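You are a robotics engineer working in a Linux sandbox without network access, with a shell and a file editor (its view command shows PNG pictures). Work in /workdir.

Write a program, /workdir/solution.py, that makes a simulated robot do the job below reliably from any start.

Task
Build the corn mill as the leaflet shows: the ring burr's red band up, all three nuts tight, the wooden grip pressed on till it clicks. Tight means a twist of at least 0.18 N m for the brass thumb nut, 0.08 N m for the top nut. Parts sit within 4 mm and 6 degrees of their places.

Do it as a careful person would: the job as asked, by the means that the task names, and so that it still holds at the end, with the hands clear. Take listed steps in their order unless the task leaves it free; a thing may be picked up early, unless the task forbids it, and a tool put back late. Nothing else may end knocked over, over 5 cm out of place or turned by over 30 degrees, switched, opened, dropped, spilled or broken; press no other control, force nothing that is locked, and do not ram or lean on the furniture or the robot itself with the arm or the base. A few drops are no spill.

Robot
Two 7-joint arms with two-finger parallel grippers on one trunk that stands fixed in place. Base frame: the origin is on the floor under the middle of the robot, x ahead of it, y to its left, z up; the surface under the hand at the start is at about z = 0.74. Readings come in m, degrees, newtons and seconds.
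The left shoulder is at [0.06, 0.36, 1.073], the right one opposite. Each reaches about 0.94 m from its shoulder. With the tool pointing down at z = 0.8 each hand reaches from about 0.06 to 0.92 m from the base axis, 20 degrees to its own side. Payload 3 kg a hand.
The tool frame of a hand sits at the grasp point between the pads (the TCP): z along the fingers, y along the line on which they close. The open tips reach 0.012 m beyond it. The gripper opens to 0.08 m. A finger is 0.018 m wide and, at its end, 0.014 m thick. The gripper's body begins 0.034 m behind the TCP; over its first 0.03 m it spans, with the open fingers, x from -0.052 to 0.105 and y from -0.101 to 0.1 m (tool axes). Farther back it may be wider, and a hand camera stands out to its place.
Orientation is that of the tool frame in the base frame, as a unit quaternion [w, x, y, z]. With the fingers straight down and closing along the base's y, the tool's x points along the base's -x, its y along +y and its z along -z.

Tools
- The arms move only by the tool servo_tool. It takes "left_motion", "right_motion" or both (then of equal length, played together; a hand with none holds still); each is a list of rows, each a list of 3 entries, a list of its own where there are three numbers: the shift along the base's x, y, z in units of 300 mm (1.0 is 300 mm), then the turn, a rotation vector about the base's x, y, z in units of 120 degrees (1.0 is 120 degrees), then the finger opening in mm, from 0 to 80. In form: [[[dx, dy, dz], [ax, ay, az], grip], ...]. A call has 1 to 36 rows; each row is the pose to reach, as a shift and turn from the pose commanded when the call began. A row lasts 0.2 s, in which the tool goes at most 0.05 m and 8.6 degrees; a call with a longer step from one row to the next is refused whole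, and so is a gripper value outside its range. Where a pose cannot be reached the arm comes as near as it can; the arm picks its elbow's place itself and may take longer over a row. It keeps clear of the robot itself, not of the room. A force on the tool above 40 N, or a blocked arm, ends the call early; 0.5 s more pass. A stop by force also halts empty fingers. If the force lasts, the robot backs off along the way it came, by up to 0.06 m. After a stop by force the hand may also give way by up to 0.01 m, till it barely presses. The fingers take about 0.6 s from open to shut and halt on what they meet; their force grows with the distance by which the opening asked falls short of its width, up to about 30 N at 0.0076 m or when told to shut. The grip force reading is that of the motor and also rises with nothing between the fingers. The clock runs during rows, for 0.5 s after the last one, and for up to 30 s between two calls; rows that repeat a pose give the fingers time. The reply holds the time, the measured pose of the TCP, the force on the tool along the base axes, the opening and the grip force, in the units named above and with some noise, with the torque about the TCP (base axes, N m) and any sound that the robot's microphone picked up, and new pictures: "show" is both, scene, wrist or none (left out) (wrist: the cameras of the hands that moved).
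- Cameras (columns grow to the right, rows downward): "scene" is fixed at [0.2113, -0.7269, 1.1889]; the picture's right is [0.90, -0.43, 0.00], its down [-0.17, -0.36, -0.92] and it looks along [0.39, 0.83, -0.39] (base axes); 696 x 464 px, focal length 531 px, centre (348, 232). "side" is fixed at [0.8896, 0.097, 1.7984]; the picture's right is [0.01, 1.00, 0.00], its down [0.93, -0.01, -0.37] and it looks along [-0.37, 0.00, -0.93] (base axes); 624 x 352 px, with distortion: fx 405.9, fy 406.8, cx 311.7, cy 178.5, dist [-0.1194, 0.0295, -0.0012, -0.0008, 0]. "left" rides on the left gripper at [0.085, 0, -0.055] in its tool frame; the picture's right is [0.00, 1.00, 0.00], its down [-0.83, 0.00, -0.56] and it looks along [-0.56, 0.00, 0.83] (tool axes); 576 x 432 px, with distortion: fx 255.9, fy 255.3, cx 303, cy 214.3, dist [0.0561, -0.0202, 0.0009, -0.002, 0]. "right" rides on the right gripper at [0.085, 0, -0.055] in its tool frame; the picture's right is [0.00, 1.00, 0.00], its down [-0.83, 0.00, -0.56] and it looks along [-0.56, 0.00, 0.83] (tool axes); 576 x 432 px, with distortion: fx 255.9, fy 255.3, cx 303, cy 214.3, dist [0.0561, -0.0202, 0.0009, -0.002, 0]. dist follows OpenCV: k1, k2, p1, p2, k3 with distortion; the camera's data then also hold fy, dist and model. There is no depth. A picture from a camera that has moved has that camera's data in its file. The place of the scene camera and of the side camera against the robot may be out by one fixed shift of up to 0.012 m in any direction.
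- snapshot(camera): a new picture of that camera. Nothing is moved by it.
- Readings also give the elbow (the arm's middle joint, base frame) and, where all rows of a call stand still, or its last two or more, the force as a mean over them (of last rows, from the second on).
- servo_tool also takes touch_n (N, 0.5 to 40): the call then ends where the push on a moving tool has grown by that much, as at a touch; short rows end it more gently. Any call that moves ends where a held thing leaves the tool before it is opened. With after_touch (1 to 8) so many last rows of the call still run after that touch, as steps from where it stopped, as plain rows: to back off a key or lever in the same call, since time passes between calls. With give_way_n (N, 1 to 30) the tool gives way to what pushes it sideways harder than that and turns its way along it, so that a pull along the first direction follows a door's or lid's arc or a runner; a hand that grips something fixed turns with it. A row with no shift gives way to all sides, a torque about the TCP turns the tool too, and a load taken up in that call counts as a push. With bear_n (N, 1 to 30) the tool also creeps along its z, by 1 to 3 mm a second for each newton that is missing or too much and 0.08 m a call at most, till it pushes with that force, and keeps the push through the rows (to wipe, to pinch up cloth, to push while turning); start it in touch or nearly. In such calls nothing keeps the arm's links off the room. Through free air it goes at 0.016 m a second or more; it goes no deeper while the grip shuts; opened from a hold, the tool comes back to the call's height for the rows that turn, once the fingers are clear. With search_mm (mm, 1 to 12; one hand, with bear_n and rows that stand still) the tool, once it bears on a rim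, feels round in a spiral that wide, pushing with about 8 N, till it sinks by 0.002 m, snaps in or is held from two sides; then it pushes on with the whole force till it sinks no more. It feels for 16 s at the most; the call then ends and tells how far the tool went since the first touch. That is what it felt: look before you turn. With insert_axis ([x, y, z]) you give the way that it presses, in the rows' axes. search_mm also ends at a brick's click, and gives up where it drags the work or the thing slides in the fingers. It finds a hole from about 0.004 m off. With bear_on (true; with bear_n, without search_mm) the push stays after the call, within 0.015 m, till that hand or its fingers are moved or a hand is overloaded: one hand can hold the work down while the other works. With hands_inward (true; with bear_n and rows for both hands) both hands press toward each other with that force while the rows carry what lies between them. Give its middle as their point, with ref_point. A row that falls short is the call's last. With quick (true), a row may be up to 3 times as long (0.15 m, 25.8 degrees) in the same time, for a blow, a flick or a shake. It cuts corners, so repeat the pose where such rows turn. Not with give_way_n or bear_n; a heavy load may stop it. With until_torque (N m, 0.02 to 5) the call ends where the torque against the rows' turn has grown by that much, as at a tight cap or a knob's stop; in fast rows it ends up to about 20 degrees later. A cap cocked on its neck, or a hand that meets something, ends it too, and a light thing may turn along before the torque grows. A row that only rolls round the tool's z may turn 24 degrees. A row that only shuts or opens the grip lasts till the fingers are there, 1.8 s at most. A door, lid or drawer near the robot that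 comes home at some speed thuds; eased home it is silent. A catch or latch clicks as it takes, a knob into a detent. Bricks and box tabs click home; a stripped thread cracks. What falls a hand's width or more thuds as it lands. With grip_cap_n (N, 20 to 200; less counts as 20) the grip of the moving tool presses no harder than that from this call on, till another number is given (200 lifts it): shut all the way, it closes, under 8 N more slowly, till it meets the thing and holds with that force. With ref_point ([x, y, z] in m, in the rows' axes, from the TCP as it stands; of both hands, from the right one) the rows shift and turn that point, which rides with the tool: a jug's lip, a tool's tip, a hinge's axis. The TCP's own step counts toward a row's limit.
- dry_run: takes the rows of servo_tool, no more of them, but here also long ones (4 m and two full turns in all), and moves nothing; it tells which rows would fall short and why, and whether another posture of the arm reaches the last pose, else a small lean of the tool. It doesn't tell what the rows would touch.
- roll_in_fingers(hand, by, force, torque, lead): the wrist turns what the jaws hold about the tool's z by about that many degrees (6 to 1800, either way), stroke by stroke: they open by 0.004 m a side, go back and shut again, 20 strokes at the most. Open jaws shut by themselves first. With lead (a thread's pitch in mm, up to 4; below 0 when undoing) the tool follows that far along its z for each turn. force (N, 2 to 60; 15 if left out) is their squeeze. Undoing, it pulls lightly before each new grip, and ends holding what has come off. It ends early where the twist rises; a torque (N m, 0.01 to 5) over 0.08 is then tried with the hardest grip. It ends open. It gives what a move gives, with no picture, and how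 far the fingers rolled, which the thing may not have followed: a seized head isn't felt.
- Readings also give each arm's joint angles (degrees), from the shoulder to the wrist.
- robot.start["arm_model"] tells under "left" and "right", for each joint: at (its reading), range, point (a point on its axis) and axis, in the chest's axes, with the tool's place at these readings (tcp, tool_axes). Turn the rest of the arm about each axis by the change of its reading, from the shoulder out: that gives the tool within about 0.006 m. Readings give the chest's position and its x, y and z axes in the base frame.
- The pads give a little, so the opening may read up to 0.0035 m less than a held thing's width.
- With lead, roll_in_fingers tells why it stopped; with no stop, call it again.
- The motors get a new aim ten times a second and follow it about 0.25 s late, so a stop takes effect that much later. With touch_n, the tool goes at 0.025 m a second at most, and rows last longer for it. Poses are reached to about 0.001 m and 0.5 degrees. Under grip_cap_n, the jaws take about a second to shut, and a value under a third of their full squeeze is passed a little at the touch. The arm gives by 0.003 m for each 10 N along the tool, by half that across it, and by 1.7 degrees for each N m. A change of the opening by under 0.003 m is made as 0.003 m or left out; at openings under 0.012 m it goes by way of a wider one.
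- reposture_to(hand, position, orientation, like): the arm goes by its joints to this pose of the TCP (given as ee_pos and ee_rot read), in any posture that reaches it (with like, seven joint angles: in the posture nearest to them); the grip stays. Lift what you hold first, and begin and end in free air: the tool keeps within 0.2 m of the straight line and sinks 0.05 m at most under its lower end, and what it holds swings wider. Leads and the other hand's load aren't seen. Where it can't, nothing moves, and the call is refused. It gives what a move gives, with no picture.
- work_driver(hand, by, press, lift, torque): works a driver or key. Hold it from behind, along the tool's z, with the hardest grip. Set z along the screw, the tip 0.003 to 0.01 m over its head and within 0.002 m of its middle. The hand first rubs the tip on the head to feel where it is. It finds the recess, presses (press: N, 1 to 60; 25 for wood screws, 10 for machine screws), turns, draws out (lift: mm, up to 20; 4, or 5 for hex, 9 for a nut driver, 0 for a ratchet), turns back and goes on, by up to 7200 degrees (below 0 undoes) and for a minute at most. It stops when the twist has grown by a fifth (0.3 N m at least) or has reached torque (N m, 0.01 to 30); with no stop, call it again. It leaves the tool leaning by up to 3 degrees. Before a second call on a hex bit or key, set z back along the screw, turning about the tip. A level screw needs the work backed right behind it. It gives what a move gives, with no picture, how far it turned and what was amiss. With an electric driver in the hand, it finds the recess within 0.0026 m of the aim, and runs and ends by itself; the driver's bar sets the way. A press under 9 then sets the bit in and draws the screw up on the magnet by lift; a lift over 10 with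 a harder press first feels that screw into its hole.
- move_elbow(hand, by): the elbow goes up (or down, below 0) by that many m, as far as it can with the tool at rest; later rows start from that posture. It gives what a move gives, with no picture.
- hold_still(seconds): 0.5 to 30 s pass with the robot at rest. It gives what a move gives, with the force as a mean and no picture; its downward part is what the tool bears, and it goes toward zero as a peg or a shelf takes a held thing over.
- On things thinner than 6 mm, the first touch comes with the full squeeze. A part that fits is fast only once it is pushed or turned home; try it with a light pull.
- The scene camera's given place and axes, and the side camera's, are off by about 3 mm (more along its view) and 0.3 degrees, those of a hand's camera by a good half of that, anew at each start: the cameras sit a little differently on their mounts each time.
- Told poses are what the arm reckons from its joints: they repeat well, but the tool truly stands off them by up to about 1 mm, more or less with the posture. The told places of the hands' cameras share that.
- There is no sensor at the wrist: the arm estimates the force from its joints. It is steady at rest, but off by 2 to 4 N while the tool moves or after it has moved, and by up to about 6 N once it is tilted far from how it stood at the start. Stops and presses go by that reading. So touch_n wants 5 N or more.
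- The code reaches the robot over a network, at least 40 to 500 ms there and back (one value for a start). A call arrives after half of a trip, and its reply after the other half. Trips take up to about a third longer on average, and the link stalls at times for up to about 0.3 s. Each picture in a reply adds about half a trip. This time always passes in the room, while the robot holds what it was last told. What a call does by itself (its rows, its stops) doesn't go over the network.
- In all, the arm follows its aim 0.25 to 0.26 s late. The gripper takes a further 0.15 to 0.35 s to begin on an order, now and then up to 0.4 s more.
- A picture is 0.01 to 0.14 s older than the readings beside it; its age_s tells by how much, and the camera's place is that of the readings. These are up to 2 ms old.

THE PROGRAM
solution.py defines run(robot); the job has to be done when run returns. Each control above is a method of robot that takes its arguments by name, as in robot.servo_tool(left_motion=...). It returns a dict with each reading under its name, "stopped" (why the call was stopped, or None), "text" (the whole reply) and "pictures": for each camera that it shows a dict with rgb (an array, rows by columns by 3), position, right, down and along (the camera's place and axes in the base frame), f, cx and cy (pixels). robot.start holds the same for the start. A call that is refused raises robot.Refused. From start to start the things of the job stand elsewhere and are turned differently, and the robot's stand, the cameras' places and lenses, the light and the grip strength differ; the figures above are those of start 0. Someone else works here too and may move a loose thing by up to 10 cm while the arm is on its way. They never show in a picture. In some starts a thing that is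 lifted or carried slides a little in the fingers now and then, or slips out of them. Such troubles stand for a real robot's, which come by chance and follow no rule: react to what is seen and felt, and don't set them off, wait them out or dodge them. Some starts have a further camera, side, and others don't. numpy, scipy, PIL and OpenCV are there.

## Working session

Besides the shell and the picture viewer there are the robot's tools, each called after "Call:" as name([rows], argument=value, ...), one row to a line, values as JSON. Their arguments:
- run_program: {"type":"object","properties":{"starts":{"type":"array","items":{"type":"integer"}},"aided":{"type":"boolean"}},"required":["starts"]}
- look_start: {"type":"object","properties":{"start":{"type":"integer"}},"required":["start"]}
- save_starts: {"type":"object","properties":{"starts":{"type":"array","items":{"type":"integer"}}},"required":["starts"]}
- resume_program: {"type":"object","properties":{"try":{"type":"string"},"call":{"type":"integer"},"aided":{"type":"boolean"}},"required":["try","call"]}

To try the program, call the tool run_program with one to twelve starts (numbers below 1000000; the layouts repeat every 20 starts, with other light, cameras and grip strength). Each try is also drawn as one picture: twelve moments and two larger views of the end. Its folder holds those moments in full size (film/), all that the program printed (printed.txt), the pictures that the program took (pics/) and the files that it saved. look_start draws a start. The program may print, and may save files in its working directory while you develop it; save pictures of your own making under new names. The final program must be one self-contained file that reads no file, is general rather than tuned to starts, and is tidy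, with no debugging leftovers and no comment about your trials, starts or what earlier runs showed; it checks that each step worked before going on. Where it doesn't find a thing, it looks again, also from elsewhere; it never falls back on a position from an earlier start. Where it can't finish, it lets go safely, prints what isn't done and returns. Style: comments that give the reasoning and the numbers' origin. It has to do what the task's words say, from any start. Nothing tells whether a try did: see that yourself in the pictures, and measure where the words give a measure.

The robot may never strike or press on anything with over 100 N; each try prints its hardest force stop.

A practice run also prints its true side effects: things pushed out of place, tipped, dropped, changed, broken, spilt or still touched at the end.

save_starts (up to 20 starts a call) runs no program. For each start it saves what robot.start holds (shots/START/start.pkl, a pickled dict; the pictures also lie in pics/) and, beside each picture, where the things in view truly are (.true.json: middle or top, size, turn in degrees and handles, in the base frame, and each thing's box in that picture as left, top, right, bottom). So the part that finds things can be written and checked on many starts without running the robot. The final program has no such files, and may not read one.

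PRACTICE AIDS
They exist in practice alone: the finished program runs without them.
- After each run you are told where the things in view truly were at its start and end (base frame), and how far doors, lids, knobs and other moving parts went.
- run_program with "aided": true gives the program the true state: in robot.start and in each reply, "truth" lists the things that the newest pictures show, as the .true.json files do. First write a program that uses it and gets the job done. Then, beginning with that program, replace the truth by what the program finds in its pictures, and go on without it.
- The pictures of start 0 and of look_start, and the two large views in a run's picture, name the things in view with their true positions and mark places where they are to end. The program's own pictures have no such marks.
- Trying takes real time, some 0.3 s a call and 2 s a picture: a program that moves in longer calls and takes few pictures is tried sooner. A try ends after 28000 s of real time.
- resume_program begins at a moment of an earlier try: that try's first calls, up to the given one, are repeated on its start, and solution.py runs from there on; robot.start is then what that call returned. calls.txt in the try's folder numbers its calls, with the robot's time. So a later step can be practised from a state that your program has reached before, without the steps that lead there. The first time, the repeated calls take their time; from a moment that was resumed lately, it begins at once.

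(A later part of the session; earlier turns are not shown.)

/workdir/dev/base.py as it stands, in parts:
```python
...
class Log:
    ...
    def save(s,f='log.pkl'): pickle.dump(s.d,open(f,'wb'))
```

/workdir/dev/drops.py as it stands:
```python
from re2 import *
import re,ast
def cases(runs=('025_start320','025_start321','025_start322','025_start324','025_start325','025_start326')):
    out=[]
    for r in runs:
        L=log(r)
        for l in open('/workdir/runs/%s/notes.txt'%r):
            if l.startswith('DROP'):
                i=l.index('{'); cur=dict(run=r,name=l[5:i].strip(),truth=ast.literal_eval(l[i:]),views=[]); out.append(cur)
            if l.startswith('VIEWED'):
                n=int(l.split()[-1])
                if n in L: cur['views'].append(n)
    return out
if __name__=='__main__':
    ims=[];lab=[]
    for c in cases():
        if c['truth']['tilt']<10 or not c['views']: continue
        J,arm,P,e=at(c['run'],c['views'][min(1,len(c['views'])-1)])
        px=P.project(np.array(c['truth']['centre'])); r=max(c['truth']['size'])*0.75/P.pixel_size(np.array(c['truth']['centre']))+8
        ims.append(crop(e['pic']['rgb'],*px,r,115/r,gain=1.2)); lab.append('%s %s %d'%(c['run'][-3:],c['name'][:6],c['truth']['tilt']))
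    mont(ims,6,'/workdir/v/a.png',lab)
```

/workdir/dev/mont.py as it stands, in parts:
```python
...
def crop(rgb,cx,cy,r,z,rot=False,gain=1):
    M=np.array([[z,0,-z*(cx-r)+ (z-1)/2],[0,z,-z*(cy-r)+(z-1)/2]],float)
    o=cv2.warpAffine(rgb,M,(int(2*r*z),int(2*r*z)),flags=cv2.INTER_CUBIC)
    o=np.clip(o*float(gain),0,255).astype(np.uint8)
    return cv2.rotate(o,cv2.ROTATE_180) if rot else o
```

```bash
cd /workdir && ls dev | head -100 && cat dev/t46.py && cat dev/t47.py && ls -d */ && ls src
```

```text
band.py
base.py
bodyfits.pkl
build.sh
cam.py
collect.py
cover.py
drops.py
e1.py
e2.py
e3.py
e4.py
e5.py
e6.py
ed.py
exam.py
exp.py
exp_cling.py
exp_drop.py
exp_edge.py
exp_flip.py
exp_right.py
exp_slip.py
flips.txt
hooks.py
kin.py
layouts.pkl
lib.py
logs.py
mock.py
mont.py
mounts.pkl
n.py
nut.py
pad.py
re2.py
refine.py
replay.py
resume.txt
rk.py
short.py
slips.txt
slipstat.py
solution_041.py
solution_047.py
sp0.py
sp1.py
sp2.py
sp3.py
sp_poses.pkl
src_023
src_024
src_028
src_034
src_040
src_041
src_047
surveys.py
sv2.py
t1.py
t10.py
t11.py
t12.py
t13.py
t14.py
t15.py
t16.py
t17.py
t18.py
t19.py
t2.py
t20.py
t21.py
t22.py
t23.py
t24.py
t25.py
t26.py
t27.py
t28.py
t29.py
t3.py
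t30.py
t31.py
t32.py
t33.py
t4.py
t40.py
t41.py
t42.py
t43.py
t44.py
t45.py
t46.py
t47.py
t5.py
t6.py
t7.py
t8.py
t9.py
import sys,json,glob,numpy as np
def index(run):
    calls=[l.split() for l in open(f'/workdir/runs/{run}/calls.txt')]
    files=sorted((f for f in glob.glob(f'/workdir/runs/{run}/pics/*.json') if not f.split('/')[-1].startswith('000') and 'true' not in f),key=lambda f:int(f.split('/')[-1].split('_')[0]))
    snaps=[int(c[0]) for c in calls if c[3]=='snapshot']; assert len(snaps)==len(files),(len(snaps),len(files))
    return calls,dict(zip(snaps,files))
if __name__=='__main__':
  run,lo,hi=sys.argv[1],int(sys.argv[2]),int(sys.argv[3])
  calls,pics=index(run); out=[];t0=0
  for c in calls:
    n=int(c[0]); t=float(c[1])
    if lo<=n<=hi and c[3]!='hold_still':
        s='%d:%s%.1f'%(n,c[3][:2],t-t0)
        if n in pics:
            p=json.load(open(pics[n])); s='[%d t%.0f %s %s]\n'%(n,t,pics[n].split('/')[-1][:-5],np.round(np.array(p['position'])*1000).astype(int))
        out.append(s)
    t0=t
  print(' '.join(out))
import sys,json,re,numpy as np
from t46 import index
from PIL import Image, ImageDraw
# the last picture in which the hand is over the mill with the ring (tilted hold, before the hopper)
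runs=sys.argv[1:]; W=Image.new('RGB',(4*330,((len(runs)+3)//4)*250))
for k,run in enumerate(runs):
    calls,pics=index(run); ns=sorted(pics)
    P=[json.load(open(pics[n])) for n in ns]
    first_roll=next(int(c[0]) for c in calls if c[3].startswith('roll'))
    # long slow lowering calls (>=7 s) mark cone, ring and hopper
    t=[0]+[float(c[1]) for c in calls]
    high=[i for i,(n,p) in enumerate(zip(ns,P)) if n<first_roll and 1.05<p['position'][2]<1.125 and p['along'][2]<-0.95]
    groups=[]
    for i in high:
        if groups and i==groups[-1][-1]+1: groups[-1].append(i)
        else: groups.append([i])
    i=groups[-1][0]  # aiming the hopper shows the seated ring; the picture before the hopper was fetched too
    j=groups[-2][-1]
    im=Image.open(pics[ns[j]][:-5]+'.png').convert('RGB').crop((193,100,413,267)).resize((330,250),Image.LANCZOS)
    ImageDraw.Draw(im).text((4,4),run[-3:]+' #%d'%ns[j],fill='yellow'); W.paste(im,(k%4*330,k//4*250))
W.save('/workdir/v/a.png')
__pycache__/
dev/
pics/
proto/
runs/
shots/
src/
start0/
v/
a_geometry.py
b_shapes.py
c_arms.py
d_planner.py
e_fit.py
f_eyes.py
g_porter.py
h_job.py
```

```bash
cd /workdir && ls runs | tail -40 && ls runs/047* | head -60; cat dev/band.py
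```

```text
041_start395
041_start396
041_start397
041_start398
041_start399
041_start400
043_start397
044_start397
045_start360
045_start361
045_start362
045_start363
045_start364
045_start365
046_start366
046_start367
046_start368
046_start369
046_start370
046_start371
046_start372
046_start373
047_start401
047_start402
047_start403
047_start404
047_start405
047_start406
047_start407
047_start408
047_start409
047_start410
047_start416
047_start417
048_start401
048_start402
049_start401
050_start401
051_start401
052_start401
runs/047_start401:
calls.txt
film
film.png
pics
printed.txt
solution.py

runs/047_start402:
calls.txt
film
film.png
pics
printed.txt
solution.py

runs/047_start403:
calls.txt
film
film.png
pics
printed.txt
solution.py

runs/047_start404:
calls.txt
film
film.png
pics
printed.txt
solution.py

runs/047_start405:
calls.txt
film
film.png
pics
printed.txt
solution.py

runs/047_start406:
calls.txt
film
film.png
pics
printed.txt
solution.py

runs/047_start407:
calls.txt
film
film.png
pics
printed.txt
solution.py

runs/047_start408:
calls.txt
film
film.png
from drops import *
ims=[]
for c in cases():
    if c['name']!='ring burr' or len(c['views'])<3: continue
    for n in c['views'][1:]:
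        J,arm,P,e=at(c['run'],n); cen=np.array(c['truth']['centre']); px=P.project(cen); r=0.045/P.pixel_size(cen)
        ims.append(crop(e['pic']['rgb'],*px,r,115/r))
        if c['truth']['tilt']<10:
            pose=on_table(*cen[:2]); a=np.radians(np.arange(0,360,10))
            for z in (6.5,21.5):
                pts=apply(pose,np.c_[28.5*np.cos(a),28.5*np.sin(a),z+0*a]*MM); pts=pts[P.shows(pts,[(RING,pose)])]
                t=P.sample(P.tints,P.project(pts)); print(c['run'][-3:],z,len(pts),np.percentile(t,[25,50,75],axis=0).round(2).tolist())
mont(ims,6,'/workdir/v/a.png')
```

```bash
cd /workdir && cat src/h_job.py
```

```text
# ---------------------------------------------------------------- the job

def hold(width, z, x=0, y=0, yaw=0, tilt=0, cost=0.0, spare=0.0):
    return Hold(width, shift(x, y, z) @ hand_down(yaw, tilt), cost, spare)


def small_part(name, shape, tint, width, z):
    """A small round part. Right beside the mill, the leaflet or the arms' columns, the hand has to lean to take it."""
    holds = [hold(width, z, tilt=tilt, cost=cost) for tilt, cost in ((0, 0), (20, 2.5), (-20, 4), (35, 4.5), (10, 5))]
    return Thing(name, shape, tint, 0, holds, waists=[(width, 0, z - 5), (width, 0, z - 9)])


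def presses(top, xs=(0,), y=0, yaws=(90,)):
    """The shut finger tips aim 2.5 mm under a part's top, which presses with 5 to 10 N: enough to slide it."""
    return [hold(0, top - 2.5 + reach, x, y, yaw, tilt, cost=abs(x) / 25 + abs(tilt) / 10)
            for x in xs for yaw in yaws for tilt, reach in ((0, 12), (-20, 14.3), (30, 14.9))]


@dataclass
class Seat:
    """Where a part goes: down along the axis of a pin. Heights are in mm, in the pin's axes."""
    pin: Thing
    entry: float  # where the part first meets the pin
    height: float  # where it comes to rest
    short: float = 0  # the hand would hit the mill on the last mm, so the part is let go this much higher
    slack: float = 3  # how far off its seat it may seem


class Job(Porter):
    """The steps of the leaflet."""

    def __init__(self, robot):
        self.leaflet, self.wall = Thing("leaflet", LEAFLET, symmetry=360), Thing("wall", WALL)
        body = Thing("mill body", BODY, (0.34, -0.28), 360)
        self.posts = [Thing("post", POST, base=body, offset=shift(x, 0, 85)) for x in (-POST_X, POST_X)]
        # The drawer is held near its front, with the palm leaning away from the body.
        self.drawer = Thing("drawer", DRAWER, (0.27, -0.42), 360, [
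            hold(55.4, 22, y=y, yaw=yaw, tilt=tilt, cost=(y - 25 + abs(abs(tilt) - 15)) / 20)
            for y in (25, 40) for yaw, tilt in ((90, -15), (-90, 15), (-90, 25), (90, -10))],
            presses(36, y=-3, yaws=(0, 180)))
        # The thin spindle can cling to a pad and lean with it by some 10 mm, so the fingers open wide for it.
        self.block = Thing("peg block", PEG_BLOCK, (0.24, -0.35), 90, slides=[hold(7.8, 121, spare=30)])  # its handle
        self.block_home = None
        # The spindle's hexagon stands square to its block, so its turn is known but for 30 degrees.
        self.spindle = Thing("spindle", SPINDLE, (0.03, -0.04), 30, [hold(7.8, 115, spare=30)],
                             waists=[(7.8, 0, z) for z in (55, 75, 38, 95, 115)], base=self.block, offset=IN_STAND)
        # Burrs and hopper go far down the spindle. With the hand tilted, that passes between the palm and the camera.
        self.cone = Thing("cone burr", CONE, (0.01, -0.02), 0, [hold(22.1, 30.7, tilt=t) for t in (48, 45, 42, 0)],
                          waists=[(22.1, 0, 26), (35.2, 0, 1)])
        self.ring = Thing("ring burr", RING, (0.03, -0.04), 0, [hold(53.5, 28, tilt=t) for t in (45, 42, 0)],
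                          waists=[(53.5, 0, 18), (53.5, 0, 10)])
        self.hopper = Thing("hopper", HOPPER, (0.52, -0.45), 0,
                            [hold(3.6, 53, y=y, tilt=tilt) for y in (47.2, -47.2) for tilt in (40, 0)],
                            waists=[(3.6, 47.2, 53), (3.6, -47.2, 53), (63, 0, 2)])
        self.bridge = Thing("bridge", BRIDGE, (-0.22, -0.21), 180,
                            [hold(21.8, 14, x, cost=abs(x) / 8) for x in (0, 32, -32)], presses(12, (20, -20, 45, -45)))
        self.thumb_nuts = [small_part("thumb nut", THUMB_NUT, (0.28, -0.97), 24.7, 17) for _ in self.posts]
        self.spacer = small_part("spacer", SPACER, (0.04, -0.09), 18.2, 17)
        self.crank = Thing("crank", CRANK, (0.86, -0.13), 360, [hold(15.3, 13.5, x=32, yaw=yaw) for yaw in (0, 180)],
                           presses(10, (32,), yaws=(90, -90)))
        self.peg = Thing("crank's peg", PEG, base=self.crank, offset=shift(CRANK_ARM))
        self.top_nut = small_part("top nut", TOP_NUT, (0.04, -0.05), 25, 19)
        self.grip = small_part("grip", GRIP, (0.26, -0.39), 26.8, 30)
        # The large and striking things are sought first.
        super().__init__(robot, [self.leaflet, self.wall, body, *self.posts, self.drawer, self.block, self.spindle,
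                                 self.hopper, self.bridge, self.crank, *self.thumb_nuts, self.grip, self.ring,
                                 self.cone, self.spacer, self.top_nut], body)

    def steps(self):
        body, spindle, stack = self.mill, self.spindle, self.stack
        yield "find the parts", self.find_all
        yield "put the drawer in", self.insert_drawer
        yield "push the drawer home", self.push_drawer
        yield "put the peg block back", self.return_block
        yield "fit the spindle", partial(stack, spindle, Seat(body, 65, 50, slack=5))
        # Seen from straight above, the small cone's height shows only roughly.
        yield "fit the cone burr", partial(stack, self.cone, Seat(spindle, 143, 18, short=12, slack=12))
        yield "fit the ring burr", partial(stack, self.ring, Seat(body, 193, 67, short=9))
        yield "fit the hopper", partial(stack, self.hopper, Seat(body, 193, 87))
        yield "fit the bridge", partial(stack, self.bridge, Seat(body, 161, 138, short=11), Seat(spindle, 143, 116))
        for nut, post in zip(self.thumb_nuts, self.posts):
            yield "put a thumb nut on", partial(stack, nut, Seat(post, 76, 71, slack=4))
            yield "tighten that thumb nut", partial(self.tighten_thumb_nut, nut)
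        yield "fit the spacer", partial(stack, self.spacer, Seat(spindle, 143, 100))
        yield "fit the crank", partial(stack, self.crank, Seat(spindle, 143, 120))
        yield "put the top nut on", partial(stack, self.top_nut, Seat(spindle, 143, 136.5, slack=4))
        yield "tighten the top nut", self.tighten_top_nut
        yield "point the crank along the bridge", self.point_crank
        yield "put the grip on", partial(stack, self.grip, Seat(self.peg, 21.3, 13, slack=4))
        yield "press the grip home", self.press_grip

    def find_all(self):
        if self.wall.lost:
            self.survey(self.leaflet, self.wall)
        for thing in self.missing():
            self.find(thing)
        self.block_home = self.block.pose

    def return_block(self):
        """If the block had to make way for the drawer, it goes back while the spindle still gives a hold."""
        for _ in range(3):
            self.find(self.block)
            if not self.slid[self.block] or gap(self.block.pose, self.block_home) < 25 * MM:
                return
            if plan := self.plan_slide(self.block, [self.block_home[:2, 3]]):
                self.clear(plan.pick.blockers, plan.pick.sweep, [self.block])
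                self.slide(self.block, plan)
        raise Trouble("the peg block isn't back in its place")

    # -------- the drawer

    def drawer_at(self, y, z=14.0):
        """A pose of the drawer before or in the body. Home is at y = -58; its runners are at z = 14."""
        return self.mill.pose @ shift(0, y, z)

    def check_drawer(self, picture, y):
        """Measures the drawer, which should be in as far as y. Tells by how many mm it isn't."""
        self.eyes.measure_mill(self.mill, picture)
        self.drawer.pose = self.drawer_at(y + 4)
        found = self.eyes.measure_rise(self.drawer, picture, self.mill.pose[:3, 1] * (-140 - y) * MM)
        if found.support < FOUND:
            raise Trouble("the drawer doesn't show in its opening")
        self.drawer.pose = found.pose
        return y - self.drawer.offset[1, 3] / MM

    def insert_drawer(self):
        """Held by its sides, the drawer goes in by 40 mm before the palm nears the body; there it lies safely."""
        drawer = self.drawer
        arm, _ = self.fetch(drawer, [self.drawer_at(-172, 70), self.drawer_at(-172), self.drawer_at(-108)], [np.eye(4)])
        picture = self.eyes.look(arm)
        self.eyes.measure_mill(self.mill, picture)
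        self.eyes.review(picture, self.mill)
        for z in (15.3, 14, 16.5):  # the opening is 2.7 mm higher than the drawer
            arm.put(self.drawer_at(-164, 24), 5, touch_n=TOUCH)
            self.aim(arm, self.mill)
            arm.sink(self.drawer_at(-164, z))
            arm.advance(self.drawer_at(-115, z) @ inverse(drawer.offset))
            if gap(drawer.pose, self.drawer_at(-115, z)) < 8 * MM:
                break
            arm.put(self.drawer_at(-164, z), 5)
        else:
            raise Trouble("the drawer doesn't go into its opening")
        arm.let_go(self.mill)
        drawer.pose = self.drawer_at(-115)
        arm.move(raised(arm.pose, 45), 15)

    def push_drawer(self):
        """The fingers push the front on both sides of the knob; they touch it with the tool 24 mm before the drawer."""
        start = self.drawer.offset[1, 3] / MM - 40
        stations = [(start, 90), (start, 38), (-80, 38)]
        hands = [hand_down(yaw, tilt) for yaw, tilt in ((90, -15), (-90, 15), (-90, 25), (90, -10))]
        options = self.planner.options(self.arms, [[self.drawer_at(*at) @ hand for at in stations] for hand in hands],
                                       30, ignore=[self.drawer])
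        if not options:
            raise Trouble("no hand gets at the drawer's front")
        arm, hand = options[0].arm, hands[options[0].number]
        self.planner.start(options[0])
        arm.set_grip(30)
        self.eyes.measure_mill(self.mill, self.eyes.look(arm))
        if arm.advance(self.drawer_at(start, 38) @ hand) > 3:
            arm.move(self.drawer_at(start, 90) @ hand)
            self.check_drawer(self.eyes.look(arm), -115)
            raise Trouble("the hand met something before the drawer")
        if arm.advance(self.drawer_at(-88, 38) @ hand) < 3:  # the last mm go slowly, so that it comes home gently
            arm.move(self.drawer_at(-79, 38) @ hand, 1.5, touch_n=TOUCH)
        arm.move(moved(arm.pose, -15 * MM * self.mill.pose[:3, 1]))
        arm.move(self.drawer_at(-110, 90) @ hand)
        self.drawer.pose = self.drawer_at(-58)
        if self.check_drawer(self.eyes.look(arm), -58) > 2.5:
            raise Trouble("the drawer isn't home")

    # -------- parts that go onto a pin

    def aim(self, arm, pin):
        """Measures the mill, the held part and the pin in one picture, so that the camera's errors cancel."""
        picture = self.eyes.look(arm)
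        self.eyes.measure_mill(self.mill, picture)
        self.eyes.measure_load(arm.held, picture)
        if pin is self.peg:
            self.eyes.measure_crank(self.crank, picture)
        elif pin is not self.mill and not self.eyes.measure_pin(pin, picture):
            # The part hides the pin's top. For a look, the hand steps aside with a bar, and back with a round part.
            hand, side = hand_shape(round(arm.opening)), arm.pose[:3, 1]
            steps = [side, -side] if arm.held.symmetry else [np.cross(side, UP)]
            arm.move(max((moved(arm.pose, 25 * MM * step) for step in steps),
                         key=lambda tool: self.planner.room(hand, tool)), touch_n=TOUCH)
            self.eyes.measure_pin(pin, self.eyes.look(arm))

    def turn_in_crank(self, arm, seat):
        """The crank's hexagon has some 15 degrees of play each way, so few tries meet the spindle's."""
        for yaw in (0, 30, 15, -15):
            axis = moved(seat.pin.pose, np.r_[(self.crank.pose - seat.pin.pose @ shift(z=131))[:2, 3], 0])
            arm.put(axis @ shift(z=132) @ turn("z", yaw), 5)
            if arm.sink(axis @ shift(z=seat.height - 1) @ turn("z", yaw)):
                arm.put(spun(self.crank.pose, -yaw, self.crank.pose[:3, 3]), 5)
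                return True
            arm.move(raised(arm.pose, 2))
        return False

    def thread(self, arm, seats, twist):
        """Takes the held part from above a pin down to its seat."""
        part = arm.held
        self.aim(arm, seats[0].pin)
        for seat in seats:
            def at(height, seat=seat):
                return seat.pin.pose @ shift(z=height) @ twist

            if arm.put(at(seat.entry + 4), 5, touch_n=TOUCH + 2):
                raise Trouble(f"the {part.name} met something over the mill")
            arm.put(between(part.pose, at(seat.entry + 4), 0.5))  # the joints stick a little, and then overshoot
            if part is self.crank:
                done = arm.lower(at(132)) and self.turn_in_crank(arm, seat)
            else:
                done = arm.lower(at(seat.height + (seat.short or -1)))
            if not done:
                raise Trouble(f"the {part.name} doesn't go down")

    def check_seat(self, arm, part, seat):
        """Sees that a part sits where it should: from where the hand is, and in doubt from other sides."""
        fits = []
        for count in range(3):
            picture = self.view(part.pose[:3, 3], 0.2, (10, -10)) if count else self.eyes.look(arm)
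            if picture:
                self.eyes.measure_mill(self.mill, picture)
                self.eyes.measure_pin(self.spindle, picture)
                fits.append(self.eyes.measure_rise(part, picture, UP * (seat.entry - seat.height) * MM))
                if fits[-1].support > SEATED and fits[-1].pose[2, 3] - part.pose[2, 3] < seat.slack * MM:
                    return
        found = max(fits, key=support_of)
        if found.support < FOUND:
            part.lose()
            raise Trouble(f"the {part.name} doesn't show on the mill")
        part.pose = found.pose
        raise Trouble(f"the {part.name} hangs over its seat")

    @staticmethod
    def retreat(arm):
        arm.move(raised(arm.pose, max(45, (FINGERS_ABOVE_MILL - arm.pose[2, 3]) / MM)), 15)

    def stack(self, part, seat, *before):
        """Fits a part onto a pin; `before` is another pin that it has to pass first."""
        seats = [*before, seat]
        way = [each.pin.pose @ shift(z=z) for each in seats for z in (each.entry + 4, each.height + each.short)]
        arm, twist = self.fetch(part, [raised(way[0], 21), *way], part.turns)
        with suppress(Slip):  # what slips out over its pin may well land on its seat
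            self.thread(arm, seats, twist)
        arm.held = None
        arm.set_grip(arm.release)
        part.ride_on(seat.pin)
        part.offset = shift(z=seat.height)
        if part is self.bridge:
            part.offset = part.offset @ twist
        if part is self.crank:
            part.offset = part.offset @ turn("y", 4)  # it droops till its end lies on the thumb nut
        self.retreat(arm)
        self.check_seat(arm, part, seat)

    # -------- nuts and grip

    def reach(self, part, sweep=0):
        """Takes upright open fingers round a part on the mill, with room to roll clockwise by so many degrees."""
        plan = cheapest(self.picks(part, part.holds[0], self.arms,
                                   lambda tool: [tool @ turn("z", roll) for roll in range(30, sweep + 1, 30)]))
        if plan is None:
            raise Trouble(f"no hand gets at the {part.name} on the mill")
        self.surround(part, plan)
        return plan.pick.arm, plan.hold

    def centre_on(self, arm, nut, hold):
        """Sees how far down a nut is, and centres the open fingers on it. Gives its height on its pin in mm."""
        picture = self.eyes.look(arm)
        self.eyes.measure_mill(self.mill, picture)
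        found = self.eyes.measure_rise(nut, picture, -UP * 4 * MM)
        if found.support < FOUND:
            raise Trouble(f"the {nut.name} doesn't show between the fingers")
        nut.offset = shift(z=(inverse(nut.base.pose) @ found.pose)[2, 3] / MM)
        arm.move(moved(hand_down(yaw_of(arm.pose) + 180), found.pose[:3, 3] + UP * hold.tool[2, 3]))
        return nut.offset[2, 3] / MM

    def tighten_thumb_nut(self, nut):
        """Six turns of 1 mm take it down to the bridge. The wrist's twist is a rough reading, hence 0.25 N m."""
        arm, hold = self.reach(nut, 150)
        for _ in range(7):
            if self.tries[nut] == 4:  # more wrenching at a firm nut would only turn the mill
                raise Trouble("the thumb nut is firm, but doesn't show down on the bridge")
            text = arm.call("roll_in_fingers", hand=arm.side, by=720, force=30, lead=1.0, torque=0.25)["text"]
            arm.set_grip(hold.opening)
            slips_at = re.search(r"slip, at about ([\d.]+)", text)
            firm = "rose to the torque" in text or bool(slips_at) and float(slips_at[1]) > 0.2
            self.tries[nut] += firm
            if self.centre_on(arm, nut, hold) < 67.5 and firm:
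                nut.offset = shift(z=65)
                self.retreat(arm)
                return
        raise Trouble("the thumb nut doesn't get tight")

    @staticmethod
    def stroke(arm, degrees, press=0.0):
        """Shuts, turns the top nut clockwise and opens again, pressing it down by so many mm of the arm's give."""
        arm.set_grip(0)
        arm.nudge(-UP * press)
        arm.roll(degrees, sink=bool(press) * degrees / 360)
        arm.nudge(UP * press)
        arm.set_grip(36)
        arm.roll(-degrees)

    def hard_stroke(self, arm):
        """A stroke of 50 degrees with 25 N down and 16 N toward the mill's front, where its base is longest.

        The fingers close along the sideways push, as they couldn't hold both by friction, and lean with it. Either
        force brakes the spindle by about 0.003 N m a newton. Tells that brake's twist.
        """
        front = -self.mill.pose[:3, 1]
        lead = (yaw_of(arm.pose) - yaw_of(self.mill.pose) - 25) % 180
        arm.roll(lead)
        arm.servo([(np.zeros(3), 3 * np.cross(UP, front))])
        free = arm.force
        arm.set_grip(0)
        arm.press(-25 * UP, free)
        arm.press(-25 * UP + 16 * front, free)
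        with suppress(Trouble):  # a stop by force only leaves the brake weak
            arm.roll(50, 6, sink=1.7)  # the pads creep down the nut meanwhile
        brake = 0.003 * (arm.force - free) @ (UP - front)
        arm.press(-15 * UP, free)
        arm.press(np.zeros(3), free)
        arm.set_grip(36)
        arm.roll(-lead - 50)
        return brake

    def crank_bearing(self, arm):
        """Degrees from the mill's x to the crank. The nut hides it when it points away, so the hand rolls to see."""
        for roll in (0, 120, 240):
            arm.roll(roll)
            shows = self.eyes.measure_crank(self.crank, self.eyes.look(arm))
            arm.roll(-roll)
            if shows:
                return yaw_of(inverse(self.mill.pose) @ self.crank.pose)
        raise Trouble("the crank doesn't show on the spindle")

    def tighten_top_nut(self):
        """The spindle turns freely, and the crank's hexagon slips under 0.08 N m; but pressed, the spindle is braked
        in its bearings. The nut is as tight as that brake is strong once it takes the crank along."""
        nut = self.top_nut
        arm, hold = self.reach(nut, 240)
        height, bearing = self.centre_on(arm, nut, hold), self.crank_bearing(arm)
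        for _ in range(12):  # six turns of 1 mm take it down to the crank, at 130 mm
            for _ in range(3 if height > 133.5 else 1):
                self.stroke(arm, 240, 3.5)
            height, before, bearing = self.centre_on(arm, nut, hold), bearing, self.crank_bearing(arm)
            if abs(wrap(bearing - before)) > 30 and height < 133.5:
                break
        proofs = 0
        for _ in range(8):  # the brake's strength wavers, and the nut keeps the best of it
            brake = self.hard_stroke(arm)
            height, before, bearing = self.centre_on(arm, nut, hold), bearing, self.crank_bearing(arm)
            proofs += brake > 0.1 and wrap(before - bearing) > 15 and height < 133.5
            if proofs == 3:
                nut.offset = shift(z=130)
                return self.retreat(arm)
        raise Trouble("the top nut doesn't get tight")

    def point_crank(self):
        """Turned on by its nut, the crank goes back over the thumb nut, which bears it when the grip is pressed on."""
        arm, hold = self.reach(self.top_nut, 240)
        for _ in range(10):
            self.centre_on(arm, self.top_nut, hold)
            bearing = self.crank_bearing(arm)
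            if abs(bearing) < 2:  # 2.7 mm at the peg
                self.top_nut.offset = shift(z=130)
                return self.retreat(arm)
            left = bearing % 360
            self.stroke(arm, min(240, left - 15 if left > 40 else left))
        raise Trouble("the crank doesn't stop over the thumb nut")

    def press_grip(self):
        """It snaps on at 15 to 18 N; at 30 N the fingers would slide on it."""
        if abs(yaw_of(inverse(self.mill.pose) @ self.crank.pose)) > 5:  # trouble with the grip has turned it
            self.point_crank()
        arm, hold = self.reach(self.grip)
        free, arm.clicked = arm.push, False
        arm.set_grip(0)
        for force in (22, 28):
            arm.stay(15, bear_n=force)
            if arm.clicked:
                break
        arm.unload(free)
        arm.set_grip(hold.release)
        self.retreat(arm)
        if not arm.clicked:
            raise Trouble("the grip didn't click")
        self.grip.offset = shift(z=10)
        self.check_seat(arm, self.grip, Seat(self.peg, 21.3, 10))

    # -------- the whole

    def attempt(self, step):
        """Does a step, and after trouble tries it again. Gives the last trouble if it stays undone."""
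        trouble = None
        self.tries.clear()
        self.planner.missed.clear()
        for _ in range(8):
            try:
                if trouble:
                    self.recover()
                    for thing in self.things:  # no way is safe till these are found
                        if thing.pose is not None and (thing is self.mill or thing.fell):
                            self.find(thing)
                step()
                return None
            except Trouble as newest:
                trouble = newest
                print(f"Trouble: {trouble}.")
        return trouble

    def clear_hands(self):
        """Whatever went before, the hands let go and leave. A part that finds no place is lowered till it rests."""
        for _ in range(3):
            with suppress(Trouble):
                self.recover()
        for arm in self.arms:
            with suppress(Trouble):
                if arm.held:
                    arm.sink(raised(arm.held.pose, -arm.held.shape.height(arm.held.pose) / MM))
                    arm.let_go()
                    self.retreat(arm)
                self.planner.park(arm)


def run(robot):
    job = Job(robot)
    steps = list(job.steps())
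    for number, (name, step) in enumerate(steps):
        if trouble := job.attempt(step):
            print(f"Stopped, as {trouble}. Not done: {', '.join(name for name, _ in steps[number:])}.")
            break
    else:
        print("The mill is built.")
    job.clear_hands()
```

```bash
cd /workdir/dev && cat ../runs/047_start407/printed.txt && ls ../runs/047_start407/film && python t46.py 047_start407 120 330
```

```text
Trouble: the ring burr slipped out of the fingers.
Trouble: the hopper isn't where it was.
The mill is built.
00_0s.png
01_45s.png
02_98s.png
03_137s.png
04_192s.png
05_320s.png
06_440s.png
07_766s.png
08_935s.png
09_1099s.png
10_1353s.png
11_1517s.png
120:se2.5 121:se0.9 122:se7.8 123:se1.5 124:se1.5 125:se2.2 [127 t216 154_left [ 493  108 1069]]
 128:se7.8 129:re1.6 130:re1.4 [132 t228 160_left [674 431 926]]
 133:se2.4 [135 t231 163_left [673 430 894]]
 136:se2.0 137:se1.2 138:se2.0 [140 t238 169_left [673 431 866]]
 141:se2.1 142:se1.5 143:se6.3 144:re2.5 145:se1.8 146:se3.1 [148 t256 178_left [ 579  516 1064]]
 149:re4.3 150:se1.1 151:se3.0 [153 t266 184_left [740 467 952]]
 154:re4.6 155:re3.3 156:se1.1 157:se3.0 [159 t279 191_left [676 313 952]]
 160:re3.4 161:se1.0 162:se3.1 [164 t288 196_left [586 404 952]]
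 165:se13.7 166:re2.0 [168 t305 201_left [652 382 925]]
 169:se2.3 [171 t308 204_left [653 382 893]]
 172:se2.0 173:se1.2 174:se2.1 [176 t315 209_left [652 381 865]]
 177:se1.9 178:re2.8 179:re1.7 [181 t323 215_left [ 494  119 1084]]
 182:se2.5 183:se0.8 184:se7.8 185:se1.7 186:se1.4 187:se2.2 [189 t340 224_left [ 494  117 1068]]
 190:se9.5 191:re2.6 192:re1.5 [194 t355 230_left [372 454 949]]
 195:se7.3 196:se9.6 197:re1.4 [199 t375 236_left [374 370 949]]
 200:se2.7 [202 t379 239_left [373 370 917]]
 203:se2.4 204:se1.0 205:se1.5 [207 t385 244_left [373 371 889]]
 208:se2.0 209:re2.2 210:re1.4 [212 t392 249_left [ 444  117 1107]]
 213:se3.1 214:se0.8 215:se7.8 216:se1.4 217:se1.4 218:se2.0 [220 t410 258_left [ 445  120 1066]]
 221:se3.9 222:re3.1 223:re2.3 224:re2.6 [226 t423 265_right [577 -90 869]]
 227:se3.6 [229 t428 268_right [577 -87 838]]
 230:se2.4 231:se1.2 232:se1.3 [234 t434 273_right [578 -88 809]]
 235:se2.1 236:re1.8 237:re1.8 [239 t441 279_right [ 403   95 1025]]
 240:se2.9 [242 t445 282_right [ 403  120 1025]]
 243:se2.5 244:se0.9 245:se3.1 246:se1.0 247:se1.5 248:se6.3 249:se0.8 250:se1.4 251:se0.9 252:se1.8 253:se1.4 254:se1.7 [256 t470 297_right [ 409   91 1025]]
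 257:se4.8 258:re3.2 259:re2.2 [261 t481 302_right [708  24 873]]
 262:se2.5 [264 t485 305_right [709  26 840]]
 265:se2.1 266:se1.2 267:se1.4 [269 t491 311_right [709  25 812]]
 270:se1.8 271:re3.5 272:re4.2 [274 t502 316_right [344  90 998]]
 275:se2.9 276:se0.8 277:se1.7 278:se1.3 279:se1.4 [281 t511 323_right [ 345   89 1026]]
 282:se7.9 283:re2.6 284:re2.4 285:re2.3 286:re2.1 [288 t530 331_left [ 358   46 1027]]
 289:se2.6 [291 t534 334_left [357  47 995]]
 292:se2.6 293:se1.2 294:ro41.7 295:se1.1 [297 t581 341_left [503 134 964]]
 298:se1.4 299:ro50.3 300:se1.0 [302 t635 347_left [502 134 963]]
 303:se1.4 304:ro50.6 305:se1.0 [307 t690 353_left [501 134 961]]
 308:se1.8 309:ro23.8 310:se1.1 [312 t718 358_left [358 138 961]]
 313:se2.0 314:se1.6 315:se6.1 316:re1.8 317:re1.5 [319 t732 366_left [308  32 871]]
 320:se2.4 [322 t735 369_left [308  32 839]]
 323:se2.1 324:se1.0 325:se1.5 [327 t741 374_left [309  32 811]]
 328:se1.8 329:re2.3 330:re1.3
```

View /workdir/runs/047_start407/film.png

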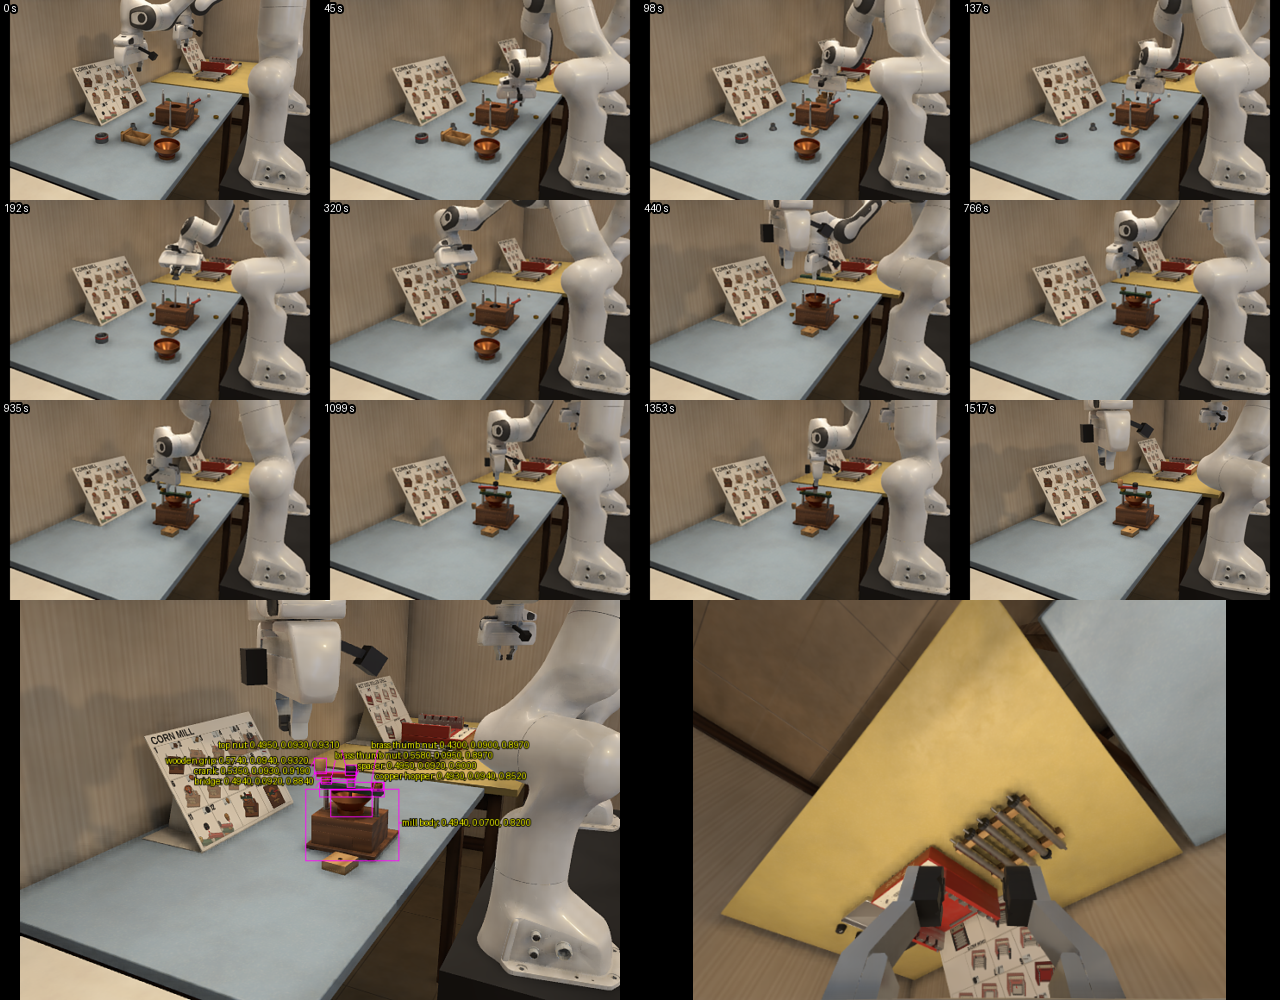

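```bash
cd /workdir/dev && cat > t48.py <<'EOF'
from PIL import Image, ImageDraw
R='/workdir/runs/047_start407/'
W=Image.new('RGB',(4*330,2*280))
items=[('pics/184_left.png',(203,100,403,270)),('pics/191_left.png',(203,130,403,300)),('pics/196_left.png',(203,130,403,300)),('pics/201_left.png',(203,150,403,320)),
       ('pics/209_left.png',(183,160,423,364)),('pics/215_left.png',(183,120,423,324)),('pics/224_left.png',(183,100,423,304)),('film/05_320s.png',None)]
for k,(f,box) in enumerate(items):
    im=Image.open(R+f).convert('RGB')
    if box is None:
        w,h=im.size; cx,cy=w*(443-320)/310,h*(270-200)/200; box=(cx-45,cy-38,cx+45,cy+38)
    im=im.crop(box).resize((330,280),Image.LANCZOS); ImageDraw.Draw(im).text((4,4),f,fill='yellow'); W.paste(im,(k%4*330,k//4*280))
W.save('/workdir/v/a.png')
EOF
python t48.py
```

```text
(no output)
```

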